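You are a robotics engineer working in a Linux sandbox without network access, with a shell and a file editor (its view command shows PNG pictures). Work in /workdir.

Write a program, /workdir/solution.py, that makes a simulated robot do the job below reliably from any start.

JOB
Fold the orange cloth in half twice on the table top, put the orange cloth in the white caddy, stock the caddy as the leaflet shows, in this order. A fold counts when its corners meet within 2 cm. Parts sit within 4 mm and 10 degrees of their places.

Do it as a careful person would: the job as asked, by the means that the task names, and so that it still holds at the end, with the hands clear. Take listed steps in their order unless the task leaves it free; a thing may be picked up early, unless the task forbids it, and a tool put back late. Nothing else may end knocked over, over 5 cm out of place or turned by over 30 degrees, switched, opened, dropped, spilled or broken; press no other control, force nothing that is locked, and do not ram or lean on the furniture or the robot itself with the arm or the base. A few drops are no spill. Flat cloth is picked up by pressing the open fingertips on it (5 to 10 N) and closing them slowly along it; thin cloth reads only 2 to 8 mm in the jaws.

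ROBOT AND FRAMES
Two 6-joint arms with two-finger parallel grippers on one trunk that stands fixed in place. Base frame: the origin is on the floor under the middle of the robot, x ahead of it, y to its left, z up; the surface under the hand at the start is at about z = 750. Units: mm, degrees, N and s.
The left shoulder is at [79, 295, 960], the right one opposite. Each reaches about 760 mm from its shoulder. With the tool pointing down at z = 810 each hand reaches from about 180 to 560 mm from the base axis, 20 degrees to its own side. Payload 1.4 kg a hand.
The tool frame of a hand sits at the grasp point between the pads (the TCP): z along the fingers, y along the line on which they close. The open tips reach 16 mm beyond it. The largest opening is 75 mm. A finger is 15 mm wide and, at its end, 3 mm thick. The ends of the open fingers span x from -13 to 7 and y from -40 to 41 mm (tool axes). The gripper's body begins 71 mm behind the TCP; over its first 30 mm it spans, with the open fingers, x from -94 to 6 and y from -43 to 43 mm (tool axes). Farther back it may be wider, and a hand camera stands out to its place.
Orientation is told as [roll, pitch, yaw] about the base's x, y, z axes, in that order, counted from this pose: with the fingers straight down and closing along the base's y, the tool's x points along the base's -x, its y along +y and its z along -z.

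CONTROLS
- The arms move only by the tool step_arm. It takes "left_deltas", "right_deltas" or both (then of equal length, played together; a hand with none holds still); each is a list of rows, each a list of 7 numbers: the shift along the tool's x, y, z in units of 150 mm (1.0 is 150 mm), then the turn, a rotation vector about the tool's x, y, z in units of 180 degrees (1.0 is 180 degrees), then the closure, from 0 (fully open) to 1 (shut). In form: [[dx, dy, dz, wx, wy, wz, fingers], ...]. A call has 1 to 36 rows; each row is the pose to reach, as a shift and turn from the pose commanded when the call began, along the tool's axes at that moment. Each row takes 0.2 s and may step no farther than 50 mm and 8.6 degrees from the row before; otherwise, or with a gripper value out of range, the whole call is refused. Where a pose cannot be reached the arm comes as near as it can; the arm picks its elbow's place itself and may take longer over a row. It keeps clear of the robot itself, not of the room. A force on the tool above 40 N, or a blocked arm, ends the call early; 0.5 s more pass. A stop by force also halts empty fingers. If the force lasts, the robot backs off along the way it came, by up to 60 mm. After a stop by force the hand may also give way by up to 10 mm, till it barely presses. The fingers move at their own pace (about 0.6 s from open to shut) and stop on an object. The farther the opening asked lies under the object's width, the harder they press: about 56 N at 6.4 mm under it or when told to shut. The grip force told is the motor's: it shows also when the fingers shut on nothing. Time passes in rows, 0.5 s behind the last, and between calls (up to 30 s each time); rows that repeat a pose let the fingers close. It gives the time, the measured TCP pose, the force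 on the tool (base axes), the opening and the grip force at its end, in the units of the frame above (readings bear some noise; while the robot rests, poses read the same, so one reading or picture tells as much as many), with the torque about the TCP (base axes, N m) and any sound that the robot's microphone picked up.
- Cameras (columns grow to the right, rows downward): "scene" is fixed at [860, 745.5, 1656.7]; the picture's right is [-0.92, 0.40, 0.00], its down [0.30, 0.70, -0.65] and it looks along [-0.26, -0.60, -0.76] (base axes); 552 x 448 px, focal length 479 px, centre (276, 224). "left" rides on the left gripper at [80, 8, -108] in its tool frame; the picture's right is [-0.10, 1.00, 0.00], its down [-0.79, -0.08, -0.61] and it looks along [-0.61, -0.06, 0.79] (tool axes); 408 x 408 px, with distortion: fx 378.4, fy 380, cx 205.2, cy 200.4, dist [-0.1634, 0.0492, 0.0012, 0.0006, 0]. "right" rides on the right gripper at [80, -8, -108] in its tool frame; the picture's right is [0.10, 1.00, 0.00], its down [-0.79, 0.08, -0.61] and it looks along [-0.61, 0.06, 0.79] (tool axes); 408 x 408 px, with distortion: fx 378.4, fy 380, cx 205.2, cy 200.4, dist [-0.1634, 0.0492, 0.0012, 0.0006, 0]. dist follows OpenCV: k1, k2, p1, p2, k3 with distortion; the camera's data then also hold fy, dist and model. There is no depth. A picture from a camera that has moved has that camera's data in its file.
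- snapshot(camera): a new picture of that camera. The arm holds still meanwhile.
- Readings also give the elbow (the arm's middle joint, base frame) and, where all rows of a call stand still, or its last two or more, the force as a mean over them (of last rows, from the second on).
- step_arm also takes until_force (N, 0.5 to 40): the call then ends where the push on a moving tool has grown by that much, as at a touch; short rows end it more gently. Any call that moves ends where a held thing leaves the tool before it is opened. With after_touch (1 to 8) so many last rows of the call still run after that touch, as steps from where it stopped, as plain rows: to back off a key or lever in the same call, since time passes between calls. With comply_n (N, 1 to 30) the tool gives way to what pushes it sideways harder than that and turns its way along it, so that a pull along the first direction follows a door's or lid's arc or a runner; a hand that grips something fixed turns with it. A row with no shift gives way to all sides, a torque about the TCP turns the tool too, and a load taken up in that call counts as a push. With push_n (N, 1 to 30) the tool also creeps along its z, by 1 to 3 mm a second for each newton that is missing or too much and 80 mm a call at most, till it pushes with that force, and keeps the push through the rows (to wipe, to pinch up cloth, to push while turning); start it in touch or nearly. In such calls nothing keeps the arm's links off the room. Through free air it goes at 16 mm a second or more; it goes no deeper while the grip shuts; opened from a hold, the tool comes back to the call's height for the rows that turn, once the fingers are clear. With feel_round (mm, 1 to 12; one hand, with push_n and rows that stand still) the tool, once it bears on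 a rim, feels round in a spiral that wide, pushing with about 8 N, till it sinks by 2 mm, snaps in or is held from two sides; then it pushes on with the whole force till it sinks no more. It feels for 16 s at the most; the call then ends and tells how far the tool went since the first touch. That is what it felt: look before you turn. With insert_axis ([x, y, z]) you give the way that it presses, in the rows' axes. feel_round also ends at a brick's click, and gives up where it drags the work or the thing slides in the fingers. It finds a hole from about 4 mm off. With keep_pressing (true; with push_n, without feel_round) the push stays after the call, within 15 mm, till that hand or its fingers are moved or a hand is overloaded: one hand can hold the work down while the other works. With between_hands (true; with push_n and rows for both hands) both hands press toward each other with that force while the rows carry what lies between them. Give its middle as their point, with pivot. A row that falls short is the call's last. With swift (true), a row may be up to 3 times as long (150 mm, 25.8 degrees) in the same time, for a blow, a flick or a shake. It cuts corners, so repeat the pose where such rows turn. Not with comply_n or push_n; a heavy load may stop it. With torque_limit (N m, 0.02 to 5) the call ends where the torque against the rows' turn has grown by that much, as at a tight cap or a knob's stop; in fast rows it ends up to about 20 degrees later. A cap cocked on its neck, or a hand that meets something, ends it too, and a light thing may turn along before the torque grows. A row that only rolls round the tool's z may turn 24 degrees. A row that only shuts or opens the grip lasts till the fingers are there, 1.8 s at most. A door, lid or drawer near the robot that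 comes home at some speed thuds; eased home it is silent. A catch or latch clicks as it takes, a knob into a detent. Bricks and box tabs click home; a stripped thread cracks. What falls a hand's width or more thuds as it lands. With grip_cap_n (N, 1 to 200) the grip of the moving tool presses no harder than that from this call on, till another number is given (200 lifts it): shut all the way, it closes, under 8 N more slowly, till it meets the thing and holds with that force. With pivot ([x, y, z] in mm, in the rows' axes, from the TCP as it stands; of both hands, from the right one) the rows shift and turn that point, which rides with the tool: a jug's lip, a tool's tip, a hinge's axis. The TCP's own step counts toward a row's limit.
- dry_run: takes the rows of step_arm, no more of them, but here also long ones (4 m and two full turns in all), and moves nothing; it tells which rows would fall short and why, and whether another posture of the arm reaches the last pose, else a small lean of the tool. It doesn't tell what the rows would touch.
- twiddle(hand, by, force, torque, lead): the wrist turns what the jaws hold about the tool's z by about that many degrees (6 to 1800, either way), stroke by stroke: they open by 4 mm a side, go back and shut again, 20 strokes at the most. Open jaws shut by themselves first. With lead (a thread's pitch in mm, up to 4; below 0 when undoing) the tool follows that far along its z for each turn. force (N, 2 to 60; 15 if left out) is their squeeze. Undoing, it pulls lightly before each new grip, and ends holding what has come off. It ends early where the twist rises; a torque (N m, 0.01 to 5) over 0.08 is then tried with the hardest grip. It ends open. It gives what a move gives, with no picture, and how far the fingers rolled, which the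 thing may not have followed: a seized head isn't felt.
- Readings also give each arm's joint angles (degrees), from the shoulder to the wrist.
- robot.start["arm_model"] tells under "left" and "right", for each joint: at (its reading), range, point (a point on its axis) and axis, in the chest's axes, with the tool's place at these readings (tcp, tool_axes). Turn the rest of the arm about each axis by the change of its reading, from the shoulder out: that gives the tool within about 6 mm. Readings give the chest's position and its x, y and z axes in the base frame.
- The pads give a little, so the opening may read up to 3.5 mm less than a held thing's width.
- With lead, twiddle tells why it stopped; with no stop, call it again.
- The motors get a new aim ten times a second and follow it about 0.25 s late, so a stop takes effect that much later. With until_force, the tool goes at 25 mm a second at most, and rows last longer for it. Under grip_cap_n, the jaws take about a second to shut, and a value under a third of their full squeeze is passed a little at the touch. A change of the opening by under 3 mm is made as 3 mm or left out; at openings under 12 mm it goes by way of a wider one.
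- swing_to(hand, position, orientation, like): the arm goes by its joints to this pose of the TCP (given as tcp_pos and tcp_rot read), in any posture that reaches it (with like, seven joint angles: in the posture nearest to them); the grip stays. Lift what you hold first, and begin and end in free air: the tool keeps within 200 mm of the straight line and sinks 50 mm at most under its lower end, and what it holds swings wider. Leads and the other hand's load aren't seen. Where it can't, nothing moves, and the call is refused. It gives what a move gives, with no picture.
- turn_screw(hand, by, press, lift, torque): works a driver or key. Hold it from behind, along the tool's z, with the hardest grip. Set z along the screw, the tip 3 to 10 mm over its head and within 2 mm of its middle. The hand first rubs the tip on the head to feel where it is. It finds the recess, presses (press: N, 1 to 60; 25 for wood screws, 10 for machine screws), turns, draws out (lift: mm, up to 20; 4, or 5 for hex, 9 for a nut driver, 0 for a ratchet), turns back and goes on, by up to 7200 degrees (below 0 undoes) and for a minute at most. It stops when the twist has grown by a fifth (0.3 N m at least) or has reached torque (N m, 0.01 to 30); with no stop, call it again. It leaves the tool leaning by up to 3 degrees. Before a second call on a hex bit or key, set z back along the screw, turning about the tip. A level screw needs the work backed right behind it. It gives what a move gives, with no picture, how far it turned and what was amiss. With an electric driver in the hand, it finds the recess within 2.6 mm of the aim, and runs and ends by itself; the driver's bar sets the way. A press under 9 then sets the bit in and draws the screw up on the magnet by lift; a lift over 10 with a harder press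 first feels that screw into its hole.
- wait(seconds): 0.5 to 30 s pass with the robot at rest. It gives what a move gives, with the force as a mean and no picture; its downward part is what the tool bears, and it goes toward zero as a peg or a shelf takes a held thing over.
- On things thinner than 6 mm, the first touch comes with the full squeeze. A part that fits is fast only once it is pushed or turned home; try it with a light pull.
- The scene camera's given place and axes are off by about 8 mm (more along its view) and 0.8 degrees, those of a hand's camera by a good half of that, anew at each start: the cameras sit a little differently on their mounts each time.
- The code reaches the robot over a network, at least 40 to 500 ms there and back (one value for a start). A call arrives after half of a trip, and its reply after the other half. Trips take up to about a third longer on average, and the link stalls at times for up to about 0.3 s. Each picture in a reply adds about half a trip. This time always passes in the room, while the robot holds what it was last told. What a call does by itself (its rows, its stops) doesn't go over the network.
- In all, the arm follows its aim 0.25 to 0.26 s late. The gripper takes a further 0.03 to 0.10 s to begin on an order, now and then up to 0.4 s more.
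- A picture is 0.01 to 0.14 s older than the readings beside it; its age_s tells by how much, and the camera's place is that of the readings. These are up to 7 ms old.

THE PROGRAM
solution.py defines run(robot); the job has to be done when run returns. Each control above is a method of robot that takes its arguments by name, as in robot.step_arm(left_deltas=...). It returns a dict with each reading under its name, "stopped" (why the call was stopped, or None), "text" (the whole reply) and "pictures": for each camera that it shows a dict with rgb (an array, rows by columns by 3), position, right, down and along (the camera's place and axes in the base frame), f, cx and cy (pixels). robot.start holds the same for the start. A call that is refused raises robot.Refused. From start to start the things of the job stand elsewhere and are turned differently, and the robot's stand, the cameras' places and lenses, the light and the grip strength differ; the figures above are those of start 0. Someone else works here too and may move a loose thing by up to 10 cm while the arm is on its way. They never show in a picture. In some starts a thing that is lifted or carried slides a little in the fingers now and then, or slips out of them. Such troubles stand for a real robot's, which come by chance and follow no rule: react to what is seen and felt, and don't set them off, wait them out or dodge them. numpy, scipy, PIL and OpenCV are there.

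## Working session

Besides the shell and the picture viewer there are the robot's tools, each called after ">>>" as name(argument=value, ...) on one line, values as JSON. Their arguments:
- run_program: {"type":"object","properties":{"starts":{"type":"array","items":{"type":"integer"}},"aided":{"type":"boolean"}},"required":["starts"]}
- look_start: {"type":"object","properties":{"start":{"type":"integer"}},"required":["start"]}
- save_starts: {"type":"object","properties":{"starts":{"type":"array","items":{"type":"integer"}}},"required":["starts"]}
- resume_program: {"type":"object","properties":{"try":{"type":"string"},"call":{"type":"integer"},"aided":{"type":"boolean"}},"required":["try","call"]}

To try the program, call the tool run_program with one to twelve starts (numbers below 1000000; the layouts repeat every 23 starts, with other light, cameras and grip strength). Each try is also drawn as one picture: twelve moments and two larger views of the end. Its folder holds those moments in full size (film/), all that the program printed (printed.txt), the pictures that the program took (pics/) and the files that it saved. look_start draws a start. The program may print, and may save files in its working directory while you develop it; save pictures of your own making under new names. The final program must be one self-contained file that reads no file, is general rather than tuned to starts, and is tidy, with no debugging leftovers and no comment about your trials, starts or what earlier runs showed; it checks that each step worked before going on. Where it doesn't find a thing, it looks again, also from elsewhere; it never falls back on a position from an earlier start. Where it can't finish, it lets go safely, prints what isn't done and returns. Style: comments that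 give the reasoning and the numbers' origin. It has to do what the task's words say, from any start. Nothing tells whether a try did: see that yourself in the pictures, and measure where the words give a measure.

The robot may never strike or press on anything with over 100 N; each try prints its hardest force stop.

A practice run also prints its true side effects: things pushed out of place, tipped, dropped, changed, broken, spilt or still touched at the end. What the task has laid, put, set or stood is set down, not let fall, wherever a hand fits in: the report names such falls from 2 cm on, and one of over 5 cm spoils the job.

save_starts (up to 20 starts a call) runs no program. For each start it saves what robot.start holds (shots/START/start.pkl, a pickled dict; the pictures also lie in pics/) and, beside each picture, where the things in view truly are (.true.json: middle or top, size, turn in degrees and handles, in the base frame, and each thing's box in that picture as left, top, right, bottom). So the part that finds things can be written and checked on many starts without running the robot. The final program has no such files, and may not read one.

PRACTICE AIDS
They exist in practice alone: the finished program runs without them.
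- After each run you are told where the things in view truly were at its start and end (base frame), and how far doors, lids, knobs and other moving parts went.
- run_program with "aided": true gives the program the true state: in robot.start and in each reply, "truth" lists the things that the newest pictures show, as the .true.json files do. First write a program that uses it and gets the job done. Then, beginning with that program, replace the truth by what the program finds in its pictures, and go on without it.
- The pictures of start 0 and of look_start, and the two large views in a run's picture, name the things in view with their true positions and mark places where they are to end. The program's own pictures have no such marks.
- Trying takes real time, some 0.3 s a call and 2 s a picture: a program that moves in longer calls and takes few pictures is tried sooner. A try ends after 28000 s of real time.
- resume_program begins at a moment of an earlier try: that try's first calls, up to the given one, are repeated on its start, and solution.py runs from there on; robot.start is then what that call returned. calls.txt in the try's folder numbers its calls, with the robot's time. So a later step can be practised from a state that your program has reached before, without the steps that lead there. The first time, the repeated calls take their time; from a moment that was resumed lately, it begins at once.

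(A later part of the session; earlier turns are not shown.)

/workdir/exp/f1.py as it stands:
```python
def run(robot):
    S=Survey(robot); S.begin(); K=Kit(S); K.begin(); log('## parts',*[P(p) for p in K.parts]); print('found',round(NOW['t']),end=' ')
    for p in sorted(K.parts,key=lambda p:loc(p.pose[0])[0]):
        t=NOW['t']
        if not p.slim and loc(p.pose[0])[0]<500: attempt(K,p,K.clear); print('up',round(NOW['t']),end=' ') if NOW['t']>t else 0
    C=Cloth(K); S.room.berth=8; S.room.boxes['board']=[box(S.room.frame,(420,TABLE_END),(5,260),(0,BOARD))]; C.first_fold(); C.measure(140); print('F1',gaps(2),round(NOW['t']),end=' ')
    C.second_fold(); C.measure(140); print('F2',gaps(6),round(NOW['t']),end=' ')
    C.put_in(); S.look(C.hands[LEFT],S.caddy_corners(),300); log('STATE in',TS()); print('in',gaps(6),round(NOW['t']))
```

```bash
cd /workdir && cat src/20_arm.py src/90_run.py
```

```text
# ------------------------------------------------------------------ moving the arms

class Trouble(Exception):
    """A step that cannot be carried out as planned."""


FULL_GAP = 75.0
ROW_MM, ROW_DEG, MAX_ROWS = 48.0, 8.3, 36    # just inside the limits of step_arm
# Friction lets each joint trail its command by about this many degrees. These are first guesses:
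# every free move refines them.
JOINT_PLAY = vec(0.42, 1.1, 0.95, 0.9, 0.85, 0.85)
JOINT_GIVE = vec(0.5, 0.5, 0.42, 2.2, 3.5, 3.5)    # degrees per N m, from pressing on the table
# The gears' slack: a link stays this far behind its motor (measured with the hand cameras).
BACKLASH = vec(0.2, 0.07, 0.05, 0.05, 0.1, 0.1)
# Why the tool is not where it is read, each with its usual size: zero errors of the six joints
# (degrees), shift (mm) and turn of the tool, shift and turn of the arm's foot.
FLAW_SIZES = np.r_[0.6, 0.6, 0.9, 2.0, 1.6, 1.2, [2.5] * 3, 0.4, 0.4, 0.9, [3.0] * 3, 0.6, 0.6, 0.3]
FLAW_GROUPS = [6, 9, 12, 15]


def flawed(side, q, flaws):
    joint, tool_shift, tool_turn, base_shift, base_turn = np.split(flaws, FLAW_GROUPS)
    place, axes = forward(side, q + joint)
    foot = turn(base_turn)
    return TURRET[side] + base_shift + (place + axes @ tool_shift - TURRET[side]) @ foot.T, foot @ axes @ turn(tool_turn)


def sample(ways, speed):
    """One pose per 0.2 s row along straight pieces through equally many poses per way, easing in and out."""
    spans = np.max([[max(mm / (0.2 * speed), deg / np.clip(0.06 * speed, 3, 7), 1e-3)
                     for mm, deg in map(apart, way[:-1], way[1:])] for way in ways], 0)
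    marks = np.r_[0, np.cumsum(spans)]
    steps = np.r_[0.5, np.ones(int(np.ceil(marks[-1] - 1.3))), 0.55, 0.25] if marks[-1] > 1.3 else np.ones(2)
    where = np.interp(np.cumsum(steps) / steps.sum() * marks[-1], marks, np.arange(len(marks)))
    index = np.minimum(where.astype(int), len(marks) - 2)
    return [[blend(way[i], way[i + 1], w - i) for i, w in zip(index, where)] for way in ways]


class Arm:
    """One arm. Poses given to it and taken from it are true ones, not the motors' readings."""

    def __init__(self, robot, side):
        self.robot, self.side = robot, side
        self.flaws = np.zeros(len(FLAW_SIZES))
        self.opening = FULL_GAP
        self.load = np.zeros((0, 4))    # what the hand holds, as balls in tool axes
        # Per joint: the middle and the half width of its play, their covariance, and the side of
        # the play (-1 to 1) that the command is on.
        self.play = np.c_[np.zeros(6), JOINT_PLAY]
        self.play_cov = np.tile(np.diag([0.05, 0.03]), (6, 1, 1))
        self.lead = np.zeros(6)
        self.take(robot.start)
        self.command = self.reading

    def take(self, reply):
        def get(name):
            return reply[f"{self.side}_{name}"]
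        self.reading = vec(*get("tcp_pos")), from_rpy(get("tcp_rot"))
        self.force, self.gap = vec(*get("wrist_force")), get("finger_gap")

    @property
    def q(self):
        return inverse(self.side, self.reading)

    @property
    def pose(self):
        return flawed(self.side, self.q - BACKLASH * self.lead, self.flaws)

    def joints(self, pose, least_bend=-np.inf):
        """The motor angles that truly give this pose."""
        joint, tool_shift, tool_turn, base_shift, base_turn = np.split(self.flaws, FLAW_GROUPS)
        back = turn(-base_turn)
        axes = back @ pose[1] @ turn(-tool_turn)
        place = TURRET[self.side] + (pose[0] - TURRET[self.side] - base_shift) @ back.T - axes @ tool_shift
        return inverse(self.side, (place, axes), least_bend) - joint

    def bearing(self, point):
        return heading(point - TURRET[self.side])

    def commands(self, path, onward=False):
        """The poses to command so that the joints, trailing by their play, follow the path. If it goes
        `onward` the way the joints have come, they keep their present trail, which is more exact."""
        middle, half = self.play.T
        trail = inverse(self.side, self.command) - self.q
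        self.lead = np.clip((trail - middle) / half, -1, 1)
        before, aims = self.q - BACKLASH * self.lead, []
        for pose, q in zip(path, np.clip(self.joints(stacked(path), 10), JOINT_LOW - 3, JOINT_HIGH + 1)):
            if apart(flawed(self.side, q, self.flaws), pose)[0] > 30:
                raise Trouble(f"the {self.side} arm cannot reach {pose[0].round()}")
            if not onward:
                self.lead = np.clip(self.lead + (q - before) / 0.1, -1, 1)
                trail = middle + self.lead * half
            aims.append(q + trail + self.lead * BACKLASH)
            before = q
        return list(zip(*forward(self.side, np.array(aims))))

    def learn(self, q_before):
        """Kalman step: a joint that has just moved freely trails by one half of its play. One that
        sticks although it trails by more shows that the play is wider."""
        trail = inverse(self.side, self.command) - self.q
        travel = abs(self.q - q_before)
        self.play_cov += np.eye(2) * 0.003 * min(1 + travel.max() / 8, 4)
        stuck = self.lead * (trail - self.play[:, 0]) > self.play[:, 1] + 0.2
        for j in np.flatnonzero(((travel > 0.2) | stuck) & (abs(self.lead) > 0.99)):
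            h = vec(1, self.lead[j])
            # Stick and slip scatter it by 0.2 degrees; after a fast move the joint is still creeping.
            noise = 0.04 + (travel[j] / 25) ** 2
            gain = self.play_cov[j] @ h / (h @ self.play_cov[j] @ h + noise)
            self.play[j] += gain * (trail[j] - h @ self.play[j])
            self.play_cov[j] -= np.outer(gain, h @ self.play_cov[j])
        self.play[:, 1] = np.clip(self.play[:, 1], 0.4 * JOINT_PLAY, 2 * JOINT_PLAY)

    def row(self, command, opening):
        place, axes = self.command
        return np.r_[axes.T @ (command[0] - place) / 150, turn_of(axes.T @ command[1]) / 180,
                     1 - opening / FULL_GAP].tolist()

    def move(self, *poses, speed=200, opening=None, free=True, **options):
        """Goes through the poses at `speed` mm/s. Returns why it was stopped, or None."""
        if opening is not None:
            self.opening = opening
        return glide({self: poses}, speed, free, **options)

    def arc(self, start, goal):
        """Poses on the way on which every joint turns evenly; it stays within reach if its ends do."""
        a, b = self.joints(start, 10), self.joints(goal, 10)
        return list(zip(*flawed(self.side, np.linspace(a, b, int(abs(b - a).max() / 5) + 2)[1:], self.flaws)))

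    def settle(self, pose, within=1.0, tries=2):
        for _ in range(tries):
            mm, deg = apart(self.pose, pose)
            if mm < within and deg < 0.6 * within:
                break
            self.move(pose, speed=60)

    def relax(self):
        """Ends a push where the hand has got to, so that it does not spring on when it comes free."""
        self.move(self.pose, speed=60, free=False)

    def leaning(self, pose, point, force):
        """The pose to aim at so that the hand, held at `pose`, pushes with `force` at `point` (tool axes).
        Aiming straight into the table instead would make the soft wrist skid."""
        q = self.joints(pose, 10)

        def place(q):
            return carried(flawed(self.side, q, self.flaws), point)

        torques = force @ jacobian(place, q)[1] * np.degrees(1e-3)
        return flawed(self.side, np.clip(q + JOINT_GIVE * torques, JOINT_LOW, JOINT_HIGH), self.flaws)

    def swing(self, pose):
        """A move by the joints. Its aim is absolute, so it also makes the command known exactly."""
        q_before, q = self.q, self.joints(pose)
        self.lead = np.sign(q - q_before)
        command = forward(self.side, q + self.play[:, 0] + self.lead * self.play[:, 1])
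        self.take(self.robot.swing_to(hand=self.side, position=command[0].tolist(),
                                      orientation=to_rpy(command[1]).tolist()))
        self.command = command
        self.learn(q_before)


def drive(paths, free=True, onward=False, openings=None, **options):
    """Plays equally long paths, given by arm, as may be an opening for each pose. Returns why they were
    stopped, or None."""
    arms = list(paths)
    q_before = [arm.q for arm in arms]
    rows, numbers = [tuple(arm.command for arm in arms)], [0]
    for number, goal in enumerate(zip(*[arm.commands(paths[arm], onward) for arm in arms])):
        last = rows[-1]
        n = int(max(max(mm / ROW_MM, deg / ROW_DEG) for mm, deg in map(apart, last, goal))) + 1
        rows += [tuple(blend(a, b, k / n) for a, b in zip(last, goal)) for k in range(1, n + 1)]
        numbers += [number] * n
    for first in range(1, len(rows), MAX_ROWS):
        part = rows[first:first + MAX_ROWS]
        deltas = {arm.side + "_deltas": [] for arm in arms}
        for i, arm in enumerate(arms):
            for row, number in zip(part, numbers[first:]):
                arm.opening = openings[arm][number] if openings else arm.opening
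                deltas[arm.side + "_deltas"].append(arm.row(row[i], arm.opening))
        reply = arms[0].robot.step_arm(**deltas, **options)
        stopped = reply["stopped"] or ("out of reach" if "out of reach" in reply["text"] else None)
        for i, arm in enumerate(arms):
            arm.take(reply)
            arm.command = part[-1][i]
            if stopped and "measured one" in stopped:
                arm.command = arm.reading
            elif stopped:
                # The command then rests on the rows' way, level with the tool.
                way = [r[i] for r in rows[first - 1:first + MAX_ROWS]]
                way = [blend(a, b, s) for a, b in zip(way[:-1], way[1:]) for s in np.linspace(0, 1, 12)]
                arm.command = min(way, key=lambda pose: np.dot(apart(pose, arm.reading), (1, 0.3)))
                arm.play_cov[:, 0, 0] += 0.3
        if stopped:
            return stopped
    if free:
        for arm, q in zip(arms, q_before):
            arm.learn(q)
    return None


def glide(ways, speed, free=True, **options):
    """Takes each arm through its poses, all in step."""
    return drive(dict(zip(ways, sample([[arm.pose, *way] for arm, way in ways.items()], speed))), free, **options)


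def grip(openings, **options):
    """Plays a row for each opening, given by arm, and leaves the arms' commands as they are."""
    deltas = {arm.side + "_deltas": [arm.row(arm.command, o) for o in rows] for arm, rows in openings.items()}
    reply = next(iter(openings)).robot.step_arm(**deltas, **options)
    for arm, rows in openings.items():
        arm.take(reply)
        arm.opening = rows[-1]
        if reply["stopped"]:
            arm.command, arm.opening = arm.reading, np.clip(arm.gap, 0, FULL_GAP)
    return reply["stopped"]


# ------------------------------------------------------------------ the job

class Job:
    """The steps in their order, each checked, and tried again where it has gone wrong."""

    def __init__(self, robot):
        self.survey = Survey(robot)
        self.room, self.kit = self.survey.room, Kit(self.survey)
        self.cloth, self.stocking = Cloth(self.kit), Stocking(self.kit)
        # A picture that shows too little can also upset a fit.
        self.mishaps = Trouble, robot.Refused, ValueError, cv2.error
        self.undone = ["first fold", "second fold", "cloth in the caddy",
                       *[f"{part.name} in its hole" for part in self.kit.parts]]

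    def attempt(self, step, part=None, tries=5):
        """Runs a step, which may concern a part, until it succeeds or has had its tries."""
        trouble = None
        for _ in range(tries):
            try:
                if trouble is not None:
                    self.recover(trouble, part)
                return step() if part is None else step(part)
            except self.mishaps as new:
                print(f"Trouble: {new}")
                trouble = new
        raise trouble

    def recover(self, trouble, part):
        kit = self.kit
        self.cloth.after_trouble()
        kit.after_trouble()
        if kit.part not in (None, part):
            kit.set_down(kit.free_spots(kit.part))
        if isinstance(trouble, Cramped):
            kit.make_room(part)

    def clear_cloth(self):
        """Takes the bottles off the cloth and out of the hands' way."""
        kit = self.kit
        for part in sorted(kit.parts, key=lambda part: self.room.local(part.pose[0])[0]):
            if not part.slim and self.room.local(part.balls()[:, :3])[:, 0].min() < CLOTH_WORK[0]:
                try:
                    self.attempt(kit.clear, part)
                except self.mishaps:
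                    if part.pose is None or not part.upright:    # one that stands can be worked round
                        raise

    def fold_and_put_in(self):
        cloth, room = self.cloth, self.room
        # The parts topple at a touch, and so they do when their board is pushed.
        room.berth, room.boxes["board"] = 8, [box(room.frame, (420, TABLE_END), (5, 260), (0, BOARD))]
        self.attempt(cloth.first_fold, tries=3)
        self.undone.remove("first fold")
        self.attempt(cloth.second_fold, tries=2)
        if self.attempt(cloth.corners_meet):
            self.undone.remove("second fold")
        self.attempt(lambda: self.stocking.locate(cloth.hands[LEFT]))
        self.attempt(cloth.put_in, tries=2)
        if not self.attempt(cloth.is_in):
            raise Trouble("the cloth does not lie in the tray")
        self.undone.remove("cloth in the caddy")
        room.berth = 0
        del room.boxes["board"]

    def stock(self):
        self.undone.append("caddy back in its place")
        self.attempt(self.stocking.bring)
        for part in self.kit.parts:
            try:
                self.attempt(self.stocking.stock, part, 7)
                self.undone.remove(f"{part.name} in its hole")
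            except self.mishaps:
                self.let_go()    # the other parts can still be stocked
        self.attempt(self.stocking.put_back)
        self.undone.remove("caddy back in its place")

    def work(self):
        self.attempt(self.survey.begin, tries=2)
        self.attempt(self.kit.begin, tries=2)
        self.clear_cloth()
        self.fold_and_put_in()
        self.stock()

    def let_go(self):
        """Sets down whatever a hand still holds."""
        self.attempt(lambda: self.recover(None, None), tries=3)

    def withdraw(self):
        self.let_go()
        for arm in self.kit.arms:
            self.attempt(lambda: self.room.park(arm), tries=2)


def run(robot):
    job = Job(robot)
    for stage in (job.work, job.withdraw):
        try:
            stage()
        except job.mishaps as trouble:
            print(f"Given up: {trouble}")
    print("Not done: " + ", ".join(job.undone) if job.undone else "The job is done.")
```

```bash
cd /workdir && cat src/10_geometry.py exp/j1.py exp/hooks.py exp/dbg.py
```

```text
import copy

import cv2
import numpy as np
from scipy.optimize import least_squares
from scipy.spatial.transform import Rotation

# ------------------------------------------------------------------ geometry

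TABLE_Z = 750.0
X, Y, Z = np.eye(3)
FINGERS_DOWN = np.diag([-1.0, 1.0, -1.0])    # the tool's axes at roll = pitch = yaw = 0


def vec(*values):
    return np.array(values, float)


def norm(v):
    return np.linalg.norm(v, axis=-1)


def unit(v):
    return v / (norm(v)[..., None] + 1e-12)


def at_height(p, z):
    return vec(p[0], p[1], z)


def heading(v):
    return np.degrees(np.arctan2(v[..., 1], v[..., 0]))


def toward(deg):
    return about(Z, deg)[..., 0]


def wrap(deg, period=360.0):
    return (deg + period / 2) % period - period / 2


def grid(*ranges):
    """All combinations of the values, one per row."""
    return np.stack(np.meshgrid(*ranges, indexing="ij"), -1).reshape(-1, len(ranges)).astype(float)


def turn(rotvec):
    """Matrices of rotation vectors given in degrees."""
    rotvec = np.radians(np.asarray(rotvec, float))
    if rotvec.ndim == 1:
        return cv2.Rodrigues(rotvec)[0]
    return Rotation.from_rotvec(rotvec.reshape(-1, 3)).as_matrix().reshape(*rotvec.shape, 3)


def about(axis, deg):
    return turn(np.multiply.outer(deg, axis))


def turn_of(matrix):
    return Rotation.from_matrix(matrix).as_rotvec(degrees=True)


def tool(azimuth, tilt=0.0, roll=0.0):
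    """Tool axes with the fingers leaning by `tilt` toward `azimuth`, rolled about their length."""
    return about(Z, azimuth) @ about(-Y, tilt) @ about(Z, roll) @ FINGERS_DOWN


def from_rpy(rpy):
    return Rotation.from_euler("xyz", rpy, degrees=True).as_matrix() @ FINGERS_DOWN


def to_rpy(axes):
    return Rotation.from_matrix(axes @ FINGERS_DOWN).as_euler("xyz", degrees=True)


# A pose is (place, axes). Most functions here also take many poses at once, as a pair of arrays.

def compose(a, b):
    return a[0] + (a[1] @ b[0][..., None])[..., 0], a[1] @ b[1]


def relative(a, b):
    """Pose b as seen from pose a."""
    return (b[0] - a[0]) @ a[1], a[1].T @ b[1]


def inverted(pose):
    return -pose[0] @ pose[1], pose[1].T


def carried(pose, points):
    """Where points are that ride with a pose."""
    return pose[0] + points @ pose[1].T


def shifted(pose, shift):
    return pose[0] + shift, pose[1]


def nudged(pose, change):
    """A pose shifted by change[:3] and turned by change[3:], both in the axes it is told in."""
    return pose[0] + change[:3], turn(change[3:]) @ pose[1]


def stacked(poses):
    return tuple(map(np.array, zip(*poses)))


def chosen(poses, index):
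    return poses[0][index], poses[1][index]


def blend(a, b, share):
    """The pose at `share` of the straight way from pose a to pose b."""
    return a[0] + share * (b[0] - a[0]), a[1] @ turn(share * turn_of(a[1].T @ b[1]))


def apart(a, b):
    """Distance in mm and angle in degrees between two poses."""
    return norm(a[0] - b[0]), np.degrees(np.arccos(np.clip(((a[1] * b[1]).sum() - 1) / 2, -1, 1)))


def jacobian(function, x, step=1e-3):
    here = function(x)
    return here, np.stack([(function(x + step * e) - here) / step for e in np.eye(len(x))], -1)


# The arm in closed form, with the lengths and ranges of robot.start["arm_model"]: a turret, three
# pitch joints in one upright plane, then a swing and a roll of the wrist.
TURRET = {"left": vec(60, 300, 960), "right": vec(60, -300, 960)}
SHOULDER_OUT, UPPER_ARM, FOREARM, WRIST_LINK, FOREARM_BEND = 20.0, 264.0, 252.2, 74.0, 13.76
WRIST_IN_TOOL = vec(-44, 0, -166.3)
# The elbow's lower bound keeps 10 degrees from the stretched arm, where it cannot be steered.
JOINT_LOW = vec(-140, -88, FOREARM_BEND + 10, -88, 2, -118)
JOINT_HIGH = vec(140, 118, 175, 88, 178, 118)


def links(q):
    """Unit vectors along the upper arm, the forearm and the wrist's link."""
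    pitch = np.radians(np.cumsum(q[..., 1:4], -1) - vec(0, FOREARM_BEND, 0))[..., None]
    return np.sin(pitch) * toward(q[..., 0])[..., None, :] + np.cos(pitch) * Z


def forward(side, q):
    wrist = TURRET[side] + SHOULDER_OUT * toward(q[..., 0]) + vec(UPPER_ARM, FOREARM, WRIST_LINK) @ links(q)
    axes = about(Z, q[..., 0]) @ about(Y, q[..., 1:4].sum(-1)) @ about(X, q[..., 4] - 90) @ about(Z, q[..., 5])
    return wrist - axes @ WRIST_IN_TOOL, axes


def inverse(side, pose, least_bend=-np.inf):
    """Joint angles for a pose, elbow up. Beyond reach, the elbow's angle runs on below its bound, unless
    it is to keep a least bend: then the arm points at the pose."""
    wrist = pose[0] + pose[1] @ WRIST_IN_TOOL - TURRET[side]
    azimuth = heading(wrist)
    m = about(Z, -azimuth) @ pose[1]
    pitch = np.arctan2(m[..., 0, 2], m[..., 2, 2]) % (2 * np.pi)
    out = norm(wrist[..., :2]) - SHOULDER_OUT - WRIST_LINK * np.sin(pitch)
    up = wrist[..., 2] - WRIST_LINK * np.cos(pitch)
    c = (out ** 2 + up ** 2 - UPPER_ARM ** 2 - FOREARM ** 2) / (2 * UPPER_ARM * FOREARM)
    bend = np.maximum(np.where(c < 1, np.arccos(np.clip(c, -1, 1)), 1 - c), np.radians(least_bend))
    shoulder = np.arctan2(out, up) - np.arctan2(FOREARM * np.sin(bend), UPPER_ARM + FOREARM * np.cos(bend))
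    shoulder, elbow = np.degrees(shoulder), np.degrees(bend) + FOREARM_BEND
    swing = 90 - np.degrees(np.arcsin(np.clip(m[..., 1, 2], -1, 1)))
    roll = np.degrees(np.arctan2(m[..., 1, 0], m[..., 1, 1]))
    return np.stack([azimuth, shoulder, elbow, np.degrees(pitch) - shoulder - elbow, swing, roll], -1)


def joint_room(q):
    """Degrees left to each joint's nearer limit."""
    return np.minimum(q - JOINT_LOW, JOINT_HIGH - q)

_print=print
def print(*a,**k):
    if a and str(a[0]).startswith(('Trouble','Given')):
        log('TROUBLE',traceback.format_exc()); _print('['+str(a[0])[:70]+']',end=' ')
    else: _print(*a,**k)
def after(cls,name,f):
    g=getattr(cls,name)
    def h(s,*a,**k):
        r=g(s,*a,**k); f(s,r,*a); return r
    setattr(cls,name,h)
def say(*a): _print(*a,round(NOW['t']),end='| '); log('@@',*a)
def GG(n): return gaps(n) if NOW['robot'].start.get('truth') else ''
after(Kit,'begin',lambda s,r:(log('## parts',*[P(p) for p in s.parts]),say('found')))
after(Job,'clear_cloth',lambda s,r:say('clear'))
after(Cloth,'corners_meet',lambda s,r:say(f'F{s.layers//2}',int(r),GG(2 if s.layers==2 else 6)))
after(Cloth,'is_in',lambda s,r:(log('STATE in',TS()),say('in',int(r),GG(6))))
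after(Stocking,'bring',lambda s,r:say('drawn'))
after(Stocking,'stock',lambda s,r,p:say(p.name[:3]))
after(Stocking,'put_back',lambda s,r:say('back',(s.spot()-s.home).round(),GG(6)))
TN=dict(zip(OUTLINES,('sealed blue spray','small refill bottle','small water bottle','orange funnel','neck brush')))
def P(part): return None if part.pose is None else (loc(part.pose[0]),part.pose[1][:,2].round(2))
def hook(cls,name,show):
    f=getattr(cls,name)
    def g(s,*a,**k):
        t=time.process_time(); r=f(s,*a,**k); log('##',name,*show(s,r,*a),f'{time.process_time()-t:.1f}s'); return r
    setattr(cls,name,g)
def tl(l): return round(np.degrees(np.arctan2(-l[1][2,0],-l[1][2,2])))
hook(Kit,'check',lambda s,r,p,v,pose,*a:(p.name,round(r[1],2),loc(r[0][0]),r[0][0]-pose[0],p.level))
hook(Kit,'plan',lambda s,r,p,*a:(p.name,r and (r[0].side,tl(r[1]),r[1][0].round(),loc(r[2][0]))))
hook(Kit,'in_hand',lambda s,r,v,*a:(r,s.hold[0],round(heading(s.hold[1][::-2,2]),1),loc(s.held[0])))
hook(Stocking,'sight_seat',lambda s,r,p,*a:(None if r is None else (r-s.seat(p),loc(r)),))
hook(Stocking,'sits',lambda s,r,p,v,*a:(p.name,r))
hook(Stocking,'wall_grip',lambda s,r,*a:(r[0].side,r[1][0],tl(r[1])))
hook(Stocking,'locate',lambda s,r,*a:(s.spot(),))
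def true_frame():
    if 'F' not in NOW:
        c=next((c for c in (find(t,'white caddy','top') for t in [NOW['robot'].start.get('truth')]+[e['truth'] for e in LOG]) if c),None)
        if c is None: return NOW['S'].room.frame
        f=flat_pose(vec(*c['top'][:2],c['yaw'])); NOW['F']=carried(f,-170*Y),f[1]
    return NOW['F']
def TC(truth=None):
    c=find(truth or NOW['truth'],'orange cloth')
    if c is None: return None
    F=true_frame(); C=(vec(*c['own_corners'])-F[0])@F[1]
    if 'idx' not in NOW: NOW['idx']=[int((C[:,:2]@d).argmax()) for d in((-1,-1),(1,-1),(1,1),(-1,1))]
    return C[NOW['idx']]
def TS():
    if not NOW['robot'].start.get('truth'): return ''
    C=TC(); return '' if C is None else 'T '+' '.join(','.join(str(round(x)) for x in c) for c in C)
def state(tag,arm=None):
    if not NOW['robot'].start.get('truth'): return
    if arm: NOW['S'].picture(arm)
    else: scene()
    log('STATE',tag,len(LOG)-1,TS())
def gaps(n):
    C=TC(); return None if C is None else [round(norm((C[i]-C[j])[:2])) for i,j in((0,3),(1,2),(0,1),(2,3),(0,2),(1,3))[:n]]
hook(Cloth,'measure',lambda s,r,*a:(s.corners.ravel(),TS()))
hook(Cloth,'rim_below',lambda s,r,*a:(len(r[0]),TS()))
hook(Cloth,'has_moved',lambda s,r,*a:(r,))
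hook(Cloth,'rolling',lambda s,r,*a:(round(r[0],1),a[0],r[1].side,r[2],r[3]))
hook(Cloth,'seek',lambda s,r,*a:(r,))
hook(Cloth,'lay',lambda s,r,*a:(a[1],))
hook(Cloth,'choose',lambda s,r,*a:(round(r[0],1),))
hook(Cloth,'drag',lambda s,r,*a:(a[0].ravel(),a[1].ravel()))
_cc=cloth_corner
def cloth_corner(*a):
    r=_cc(*a); log('corner',a[1:],r); return r
_scoop=Cloth.scoop
def scoop(s,takes):
    r=_scoop(s,takes); log('## scoop',r,[(a.side[0],t[0],t[1],a.gap,s.tip(a),s.hooks.get(a)) for a,t in takes.items()]); print('s',*[a.gap for a in takes],end=' ')
    state('scooped',next(iter(takes)))
    return r
Cloth.scoop=scoop
_lg=Cloth.let_go
def let_go(s,jaws):
    state('laid '+str([(s.tip(a),s.hooks[a],jaws[a]) for a in jaws]).replace('array',''),next(iter(jaws)))
    _lg(s,jaws); state('free',next(iter(jaws)))
Cloth.let_go=let_go
_con=Room.contrive
def contrive(s,w,*a):
    r=_con(s,w,*a); d={a.side[0]:(loc(w[a][0]).round(),turn_of(w[a][1].T@r[a][1]).round(),round(float(s.strain(a,r[a],4,('left','right'))),1)) for a in w}
    d={k:v for k,v in d.items() if abs(v[1]).max()>4 or v[2]>1}
    if d: log('  contrive',str(d).replace('array',''))
    return r
Room.contrive=contrive
def attempt(K,part,f):
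    for k in range(4):
        try: return f(part)
        except Cramped as e: log('CRAMPED',e); print('[cramped]',end=' '); K.make_room(part)
        except Trouble as e: log('TROUBLE',traceback.format_exc()); print(f'[{e}]',end=' '); K.after_trouble()
    raise Trouble('gave up')


# ---- development only
import pickle, os, time, traceback
np.set_printoptions(suppress=True,precision=1,linewidth=220)
LOG=[]; NOW={}; _F=open('log.txt','w')
START=int(os.getcwd().split('start')[-1]) if 'start' in os.getcwd() else int(os.environ.get('K',0))
def log(*a): print(f"{NOW.get('t',0):6.1f} c{NOW.get('n',0)}",*a,file=_F,flush=True)
def extra(r): return ' '.join(l for l in r['text'].split('\n') if not l.startswith(('left_','right_','chest','time_s','stopped','truth','left joints','right joints')))[:200]
class Spy:
    def __init__(s,r): s.r=r; s.start=r.start; s.Refused=r.Refused; NOW['robot']=s; NOW['truth']=r.start.get('truth')
    def __getattr__(s,n):
        def f(**k):
            o=getattr(s.r,n)(**k); NOW['t']=o.get('time_s',NOW.get('t',0)); NOW['n']=NOW.get('n',0)+1; NOW['reply']=o
            if n=='snapshot': NOW['truth']=o.get('truth')
            return o
        return f
def loc(p): 
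    r=NOW['S'].room
    return p if r.frame is None else r.local(p)
_drive=drive
def drive(paths,free=True,**o):
    s=_drive(paths,free,**o)
    for a,p in paths.items():
        log('  go',a.side[0],len(p),loc(fingertips(a)),'e',a.pose[0]-p[-1][0],turn_of(a.pose[1]@p[-1][1].T),'F',a.force,'gap',a.gap,s or '',extra(NOW['reply']) if s else '')
    return s
_grip=grip
def grip(o,**k):
    s=_grip(o,**k); log('  grip',[(a.side[0],round(r[-1],1),a.gap) for a,r in o.items()],k or '',s or ''); return s
_init=Survey.__init__
def init(s,*a): NOW['S']=s; _init(s,*a)
Survey.__init__=init
_picture=Survey.picture
def picture(s,arm):
    v=_picture(s,arm); LOG.append(dict(view=v,truth=NOW['truth'],t=NOW.get('t'),x=s.x.copy(),mounts=dict(s.mounts),frame=s.room.frame,tool=arm.pose,tag=traceback.extract_stack()[-3].name)); v.n=len(LOG)-1
    log('PIC',len(LOG)-1,arm.side,LOG[-1]['tag']); return v
Survey.picture=picture
def scene():
    v=View(NOW['robot'].snapshot(camera='scene')['pictures']['scene']); v.side='scene'
    LOG.append(dict(view=v,truth=NOW['truth'],t=NOW.get('t'),frame=NOW['S'].room.frame,tag='scene')); return len(LOG)-1
def traced(cls,name,show=lambda r:r):
    f=getattr(cls,name)
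    def g(*a,**k):
        t=time.process_time(); r=f(*a,**k); log(name,show(r),f'{time.process_time()-t:.2f}s'); return r
    setattr(cls,name,g)
traced(Survey,'see_caddy'); traced(Survey,'see_edge'); traced(Room,'route',lambda r:(len(r[0]),round(r[1],1))); traced(Survey,'vantage',lambda r:r is not None)
def find(truth,name,key='centre'):
    return next((t for t in truth or () if t['name']==name and key in t),None)
def save():
    out=[dict(e,view={k:x for k,x in vars(e['view']).items() if k not in('tone','clear')}) for e in LOG]
    S=NOW.get('S')
    pickle.dump(dict(pics=out,start=NOW['robot'].start.get('truth'),x=S and S.x,cov=S and S.cov,mounts=S and S.mounts,frame=S and S.room.frame),open('log.pkl','wb'))
```

```bash
cd /workdir && grep -h "STATE\|## rolling" runs/039_start2451/log.txt | cut -c1-260 | tail -16; echo; sed -n 246,261p src/70_cloth.py; cat tmp/f1.py | head -40; cat tmp/bd.py | head -30
```

```text
  74.8 c38 ## rolling 45.5 -1 left [35. 40.  1.] [ 30. -40.  -1.] 0.7s
  74.8 c38 ## rolling 61.7 1 left [ 25. -30.  -1.] [60. 30.  1.] 0.6s
 133.0 c65 STATE scooped 20 T 145,-13,19 380,-7,19 396,202,3 156,224,3
 150.7 c74 STATE laid [(([205.2,  24.3,  12.9]), ([-22.7, -11.3]), ([27.,  0.,  1.])), (([395.9,  70.6,  14.1]), ([ 22.3, -16.4]), ([ 27., -40.,   1.]))] 23 T 186,17,29 409,66,28 413,45,9 176,4,3
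 154.2 c76 STATE free 24 T 183,-7,14 417,33,3 414,45,5 174,4,3
 202.3 c97 ## rolling 60.7 1 left [ 40. -40.  -1.] [60.  43.9  1. ] 0.6s
 215.2 c105 STATE scooped 34 T 140,-12,10 378,-13,22 376,-11,20 135,3,3
 232.3 c111 STATE laid [(([169.9,   3.4,  20.7]), ([ 24.3, -16.9]), ([60. , 43.9,  1. ]))] 36 T 136,-13,11 146,-4,35 145,0,32 132,1,3
 235.9 c113 STATE free 37 T 132,-12,8 147,-40,15 147,-11,18 129,3,3
 278.5 c140 STATE scooped 44 T 137,-3,7 149,-31,12 158,-15,15 135,10,3
 310.9 c157 STATE scooped 49 T 144,-13,14 156,-27,41 166,-18,38 139,-1,3
 321.3 c161 STATE laid [(([-17.1, 152.3,  23.9]), ([-43.8, -16.1]), ([45., 10.,  1.]))] 50 T -63,136,21 -55,125,51 -45,133,49 80,89,7
 324.8 c163 STATE free 51 T -60,128,7 -53,114,15 -45,125,20 80,89,7
 327.3 c165 STATE in T -60,128,7 -53,114,15 -45,125,20 80,89,7


    def scoop_way(self, side, slant):
        """Rows (x, y, z, gap) for the lower fingertip: from above, down past the overhang, in under it, up, and
        only then to the table's edge. The upper one stays off the cloth to the last, or it would rake more in."""
        rise = np.sin(np.radians(slant))[..., None]
        low = -np.minimum(22, FULL_GAP * rise - self.headroom + 2)
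        ys = np.r_[[-self.overhang - 15] * 3, -11, -9, -8, -2]
        zs = np.where(np.isin(np.arange(7), (2, 3)), low, vec(60, 15, 0, 0, -8, 3, 5))
        gaps = np.clip((self.headroom - np.where(np.arange(7) < 2, low, zs)) / rise, 12, FULL_GAP)
        return np.stack(np.broadcast_arrays(self.grip_spot(side)[0], ys, zs, gaps), -1)

    def scooping(self, side, cameras=(LEFT, RIGHT)):
        """All jaws worth trying for a scoop at this side, how ill they suit it, and its stages for `choose`."""
        jaws = grid(range(25, 56, 5), range(-50, 51, 10), cameras)
        jaws = jaws[FULL_GAP * np.sin(np.radians(jaws[:, 0])) > self.headroom + 10]
        way = self.scoop_way(side, jaws[:, 0])[:, [0, 2, 3, 6]]
import sys,re,glob,numpy as np
np.set_printoptions(suppress=True,linewidth=200,precision=0)
def T(l): return np.array([[float(x) for x in c.split(',')] for c in l.split(' T ')[-1].split()[:4]])
rows=[]
for d in sorted(sum([glob.glob(f'/workdir/runs/{r}_start*') for r in sys.argv[1:]],[])):
    L=[l.replace('array','').replace('np.float64','') for l in open(d+'/log.txt')]
    try:
        a=next(i for i,l in enumerate(L) if '## scoop True' in l); b=next(i for i,l in enumerate(L) if 'STATE laid' in l); c=next(i for i,l in enumerate(L) if 'STATE free' in l)
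    except StopIteration: continue
    looks=[i for i in range(a,b) if '## rim_below' in L[i]]
    def tips(i):
        o={}
        for l in L[:i][::-1]:
            m=re.search(r' go (.) \d+ \[(.*?)\]',l)
            if m and m[1] not in o: o[m[1]]=np.array(m[2].split(),float)
            if len(o)==2: return np.array([o['l'],o['r']])
    K,A,B=T(L[looks[-1]]),T(L[b]),T(L[c]); tp=tips(looks[-1]); tl=tips(b)
    J=re.findall(r"\('.', -?1, \(\[(.*?)\]\), ([\d.]+)",L[a])
    print(d[-13:],'looks',len(looks)//2,'lying',K[[3,2],1],'tip-lying',tp[:,1]-K[[3,2],1],'z',tp[:,2],'lay tip-lying',tl[:,1]-A[[3,2],1],'bottom moved',B[[3,2],1]-K[[3,2],1],'free dy',B[[0,1],1]-B[[3,2],1],'dx',B[[0,1],0]-B[[3,2],0],[j[0].replace(' ','').replace('.','')+'/'+j[1] for j in J])
    rows.append(np.r_[tp[:,1]-K[[3,2],1],tl[:,1]-A[[3,2],1],B[[0,1],1]-B[[3,2],1]])
R=np.array(rows); np.set_printoptions(precision=2)
for e in (0,1):
    X=np.c_[R[:,e],R[:,1-e],R[:,2+e],np.ones(len(R))]; w=np.linalg.lstsq(X,R[:,4+e],rcond=None)[0]; print(w,(X@w-R[:,4+e]).std(),R[:,4+e].std())
import pickle,numpy as np,sys
exec(open('/workdir/tmp/lib.py').read())
np.set_printoptions(suppress=True,precision=0,linewidth=200)
for run,pic in (('039_start2442',29),('039_start2456',30),('039_start2449',28),('039_start2438',34)):
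    E=pickle.load(open(f'runs/{run}/log.pkl','rb')); e=E['pics'][pic]
    class R0: start=pickle.load(open(f'/workdir/shots/{int(run.split("start")[1])%23}/start.pkl','rb'))
    S=Survey(R0); S.x=e['x']; S.room.frame=e['frame']; S.publish(); K=Kit(S); C=Cloth(K); C.layers=2; C.corners=vec((141,-4),(387,-18))
    a=S.arms['left']
    for jaws in (vec(30,-10,-1),vec(35,-10,-1)):
        w=C.scoop_way(1,jaws[0]); P=C.jaw_pose(w[:,:3],w[:,3],np.tile(jaws,(7,1)))
        for i in (0,2,6):
            p=chosen(P,i); q=a.joints(p); rd=forward('left',q); B=body(a,rd,60)
            L=links(q); sh=TURRET['left']+20*toward(q[0]); ua=np.array([np.r_[sh+s*L[0],0] for s in range(0,264,20)])
            nb=len(B)-len(ARM_BALLS)
            cb=off_box(B,*S.room.boxes['beam'][0]); ct=clearance(B,S.room.things['turrets']); cu=clearance(B[:nb+2],ua)
            print(run[-4:],jaws,i,'q',q,'tcp',rd[0],'wrist',rd[0]+rd[1]@WRIST_IN_TOOL,'beam',cb.min().round(),cb.argmin()-nb,'turret',ct.min().round(),ct.argmin()-nb,B[ct.argmin()],'upper',cu.min().round(),cu.argmin()-nb)
```

```bash
cd /workdir && cat src/80_stock.py
```

```text
# ------------------------------------------------------------------ stocking the caddy

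CADDY_MIDDLE = vec(0, (TRAY_BACK + BLOCK_BACK) / 2, 0)
# The caddy's way (x, y, turn) in the room's frame. It is turned near the edge, where its corners,
# 177 from its middle, clear the things behind the strip.
TURNING = vec((90, 140, 0), (150, 108, -35), (190, 108, -60))


def at_height_of(pose, other, above):
    """A pose moved straight up or down to `above` mm over another."""
    return at_height(pose[0], other[0][2] + above), pose[1]


class Stocking:
    """The holes are beyond the reach of an upright hand. So the caddy is drawn to the place where the
    cloth lay, with its holes toward the parts, and is put back afterwards."""

    def __init__(self, kit):
        self.kit, self.survey, self.room = kit, kit.survey, kit.room
        self.home = None    # where the caddy was taken from

    def spot(self):
        """The caddy's middle and turn in the room's frame."""
        place, axes = relative(self.room.frame, self.survey.caddy)
        return np.r_[(place + axes @ CADDY_MIDDLE)[:2], heading(axes[:, 0])]

    def pose(self, spots):
        axes = self.room.frame[1] @ about(Z, spots[..., 2])
        return self.room.at(spots[..., 0], spots[..., 1]) - axes @ CADDY_MIDDLE, axes

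    def seat(self, part, caddy=None):
        """Where a part's foot belongs."""
        return carried(caddy or self.survey.caddy, vec(HOLE_X[self.kit.parts.index(part)], HOLE_Y, BLOCK_TOP - HOLE_DEPTH))

    def follow(self):
        for part in self.kit.seated:
            self.kit.note(part, (self.seat(part), np.eye(3)))

    def locate(self, arm):
        """Looks for the caddy around where it is thought to be."""
        views = []
        for attempt in range(4):
            views.append(self.survey.look(arm, self.survey.caddy_corners(), 320 + 50 * attempt, earlier=views))
            view = views[-1].without(self.kit.balls())
            if self.survey.see_caddy(view, 30):
                return self.follow()
            score, spot = spot_caddy(view)    # someone may have moved it
            if score > 0.58 or attempt == 1:
                self.survey.guess(self.survey.CADDY, spot if score > 0.58 else self.survey.x[self.survey.CADDY],
                                  np.diag(vec(20, 20, 6) ** 2))
                self.follow()
                if self.survey.see_caddy(views[-1].without(self.kit.balls()), 48):
                    return self.follow()
        raise Trouble("the caddy was lost from sight")

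    def wall_grip(self, spots):
        """The arm and the grip on one of the tray's walls, in the caddy's frame, that suit the whole way."""
        side = CADDY_HALF - WALL / 2
        walls = np.array([*[(s * side, y, 90) for s in (-1, 1) for y in range(-75, 60, 20)],
                          *[(x, TRAY_BACK + WALL / 2, 0) for x in range(-100, 101, 25)]])
        grips = grid(range(len(walls)), (0, 180), range(-35, 46, 5))
        walls = walls[grips[:, 0].astype(int)]
        # The fingertips end 4 mm above the tray's floor.
        local = placed(np.c_[walls[:, :2], np.full(len(walls), TRAY_FLOOR + 7)], tool(walls[:, 2] + grips[:, 1], grips[:, 2]))
        riders = [part.name for part in self.kit.seated]
        best = (np.inf, None, None)
        for arm in self.kit.arms:
            rooms = np.min([joint_room(arm.joints(compose(self.pose(spot), local))) for spot in spots], 0)
            tried = np.argsort(-rooms.min(1))[:150]
            costs = (np.maximum(20 - rooms[tried], 0) ** 2).sum(1) / 100 + 1000 * (rooms[tried].min(1) < 2)
            but = ("caddy", self.room.other(arm).side)
            for i, spot in enumerate(spots):
                poses = compose(self.pose(spot), chosen(local, tried))
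                costs += self.room.strain(arm, poses, 26, (*but, *riders, "cloth") if i else but) / (len(spots) if i else 1)
            if costs.min() < best[0]:
                best = costs.min(), arm, chosen(local, tried[costs.argmin()])
        if best[0] > 500:
            raise Trouble("no hand can draw the caddy")
        return best[1:]

    def draw(self, marks):
        """Slides the caddy through these spots by a wall of its tray."""
        for attempt in range(3):
            way = np.vstack([self.spot(), marks])
            way[0, 2] = way[1, 2] + wrap(way[0, 2] - way[1, 2])
            spots = np.vstack([np.linspace(a, b, int(max(norm(b - a) / 25, 2)), endpoint=False)
                               for a, b in zip(way[:-1], way[1:])] + [way[-1]])
            arm, local = self.wall_grip(spots)
            self.room.park(self.room.other(arm))
            self.room.travel(arm, shifted(compose(self.survey.caddy, local), 55 * Z), opening=FULL_GAP)
            if not self.survey.see_caddy(self.survey.picture(arm).without(self.kit.balls()), 18):
                self.locate(arm)
                self.room.travel(arm, shifted(compose(self.survey.caddy, local), 55 * Z))
            self.home = self.spot() if self.home is None else self.home
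            grasp = compose(self.survey.caddy, local)
            arm.move(shifted(grasp, 22 * Z), speed=100, opening=26)
            arm.move(grasp, speed=50)
            grip({arm: [0] * 2}, grip_cap_n=200)
            if 0.8 < arm.gap < 9 and apart(arm.pose, grasp)[0] < 7:
                path = [compose(self.pose(spot), local) for spot in spots[1:]]
                if not arm.move(*path, speed=70, free=False):
                    for _ in range(2):    # the soft arm lags behind: pull on by as much
                        arm.move(path[-1], speed=40, free=False, onward=True)
                arm.relax()
            place, axes = compose(arm.pose, inverted(local))
            moved = compose((place, axes), inverted(self.survey.caddy))
            self.survey.guess(self.survey.CADDY, np.r_[place[:2], heading(axes[:, 0])], np.diag(vec(12, 12, 5) ** 2))
            self.follow()
            if "cloth" in self.room.things:
                self.room.things["cloth"][:, :2] = carried(moved, self.room.things["cloth"][:, :3])[:, :2]
            grip({arm: [24] * 2})
            arm.move(shifted(arm.pose, 20 * Z), shifted(arm.pose, 60 * Z), speed=100)
            self.locate(arm)
            off = self.spot() - marks[-1]
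            if norm(off[:2]) < 24 + 8 * attempt and abs(wrap(off[2])) < 12:
                return
            # Go on with the mark after the one that it has got to.
            marks = marks[min(norm(way - self.spot()).argmin(), len(marks) - 1):]
        raise Trouble("the caddy could not be drawn to its place")

    def bring(self):
        # The parts' board reaches up to 140 mm to the left of the brush.
        lefts = self.room.local(self.kit.balls()[:, :3])[:, 0] - self.kit.balls()[:, 3]
        limit = min(lefts.min() - 18, self.room.local(self.kit.parts[-1].pose[0])[0] - 140)
        self.draw(np.vstack([TURNING, (np.clip(limit - CADDY_HALF, 200, 300), 140, -90)]))

    def put_back(self):
        self.draw(np.vstack([TURNING[::-1], self.home]))

    def sight_seat(self, part, view, pose, guess, search):
        """A part's seat as this very picture shows it, which is free of the arm's errors; or None. It is
        within `search` mm of `guess`, and the part is at `pose`."""
        caddy, eye, seat = self.survey.caddy, view.pose[0], self.seat(part)
        points, tangents = caddy_edges((eye - caddy[0]) @ caddy[1], 3)
        points, tangents = carried(caddy, points), tangents @ caddy[1].T
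        useful = (norm(points - seat - HOLE_DEPTH * Z) < 60) & ~part.covers(points, eye, pose)
        for other in self.kit.others(part):
            useful &= ~other.covers(points, eye)
        spots, steps = view.across(points, tangents)
        useful &= view.shows(spots)
        points, steps = points[useful], steps[useful]
        if len(points) < 15:
            return None
        white, shifts = view.tone.min(2), guess - seat + grid(*[range(-search, search + 1)] * 2, [0])
        (du, dv), tried = slopes(white, 2.0), view.project(points + shifts[:, None])
        score = np.clip(pick(du, tried) * steps[:, 0] + pick(dv, tried) * steps[:, 1], -0.1, 0.4).sum(1)
        shift, image = shifts[score.argmax()], cv2.GaussianBlur(white, (0, 0), 0.9)
        for reach in (4, 2.5):
            found, weight = view.edges(image, view.project(points + shift), steps, reach, lambda d: d / 0.5)
            shift, miss, _ = robust_fit(lambda x: ((view.project(points + x) - found) * steps).sum(1) * weight,
                                        shift, reach / 3, (guess - seat, vec(search, search, 0.1) / 2))
        good = (weight > 0.4) & (abs(miss) < 1.2)
        return seat + shift if good.sum() > max(12, 0.35 * len(points)) else None

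    def insert(self):
        """Sets the held part into its hole. Returns where the hole was seen."""
        kit, arm, part = self.kit, self.kit.arm, self.kit.part
        for _ in range(2):
            pose = kit.setting(self.seat(part))
            self.room.travel(arm, shifted(pose, (HOLE_DEPTH + 40) * Z), speed=170)
            view = self.survey.picture(arm)
            kit.in_hand(view)
            foot = self.sight_seat(part, view, kit.held, self.seat(part), 12)
            if foot is not None:
                break
            self.locate(arm)
        else:
            raise Trouble(f"the hole for the {part.name} is not seen")
        arm.move(shifted(kit.setting(foot, pose), (HOLE_DEPTH + 20) * Z), speed=50)
        felt = False
        for _ in range(5):
            view = self.survey.picture(arm)
            kit.in_hand(view, felt)
            seen = self.sight_seat(part, view, kit.held, foot, 4)
            foot = foot if seen is None else seen
            pose = kit.setting(foot, pose)
            self.hover(foot + (HOLE_DEPTH + 7) * Z, pose)
            arm.move(at_height_of(arm.pose, pose, HOLE_DEPTH - 11), speed=25, free=False, onward=True)
            if (arm.pose[0] - pose[0])[2] < HOLE_DEPTH - 6:
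                # The hole leads now: go straight down from where it has put the hand, rocking if it jams.
                down = at_height_of(arm.pose, pose, -6)
                arm.move(down, speed=35, free=False, onward=True)
                for depth in (2, 8):
                    if (arm.pose[0] - pose[0])[2] > 4:
                        arm.move(*[shifted(down, 3 * toward(a) - depth * Z) for a in range(0, 400, 60)],
                                 shifted(down, -depth * Z), speed=30, free=False)
                if (arm.pose[0] - pose[0])[2] < 14:
                    return foot
            if (arm.pose[0] - pose[0])[2] > HOLE_DEPTH - 12:
                # It stands on the rim, which tells how deep it is in the grip.
                kit.holding(relative(arm.pose, (at_height(kit.held[0], foot[2] + HOLE_DEPTH - 1), kit.held[1])))
                felt = True
            arm.move(at_height_of(arm.pose, kit.setting(foot, pose), HOLE_DEPTH + 14), speed=40, free=False)
        raise Trouble(f"the {part.name} does not enter its hole")

    def hover(self, point, pose):
        """Brings the held part's foot from above to a point. The rim's chamfer catches it from 3 mm off,
        and the sticking joints scatter as much, so the hand comes down anew until it is well within."""
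        arm, drift = self.kit.arm, np.zeros(3)
        for attempt in range(12):
            aim = self.kit.setting(point - drift, pose)
            arm.move(shifted(aim, 13 * Z), aim, speed=45, free=False)
            miss = self.kit.held[0] - point
            if norm(miss[:2]) < 1.2 + 0.12 * attempt and miss[2] > -5:
                break
            drift += 0.6 * miss

    def sits(self, part, view, guess):
        """Whether a picture shows a part down in its hole; None if it cannot tell."""
        foot = self.sight_seat(part, view, (guess, np.eye(3)), guess, 3)
        foot = guess if foot is None else foot
        pose, share = part.fit(view, (foot, np.eye(3)), (1.5, 1.5, 12, 2, 2), self.kit.others(part), HOLE_DEPTH + 1)
        return None if share < 0 else share > SEEN and norm(pose[0] - foot) < 9

    def stock(self, part):
        kit = self.kit
        if kit.part is None:
            if part.pose is None:
                kit.find([part], 420)
            if norm((part.pose[0] - self.seat(part))[:2]) < 15 and part.upright:    # it has got there after all
                kit.seated.append(part)
                return self.follow()
            if not part.upright and not part.slim:
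                kit.clear(part)
            goals, heights = [(self.seat(part), np.eye(3))], (GRIP_HEIGHTS[part.name],)
            if not part.upright and kit.plan(part, goals, heights) is None:
                kit.lay_out(part, lambda: kit.plan(part, goals, heights))
            kit.take(part, goals, heights)
        foot = self.insert()
        if not self.sits(part, kit.release(), foot):
            kit.note(part, None)
            raise Trouble(f"the {part.name} does not sit in its hole")
        kit.seated.append(part)
        self.follow()
```

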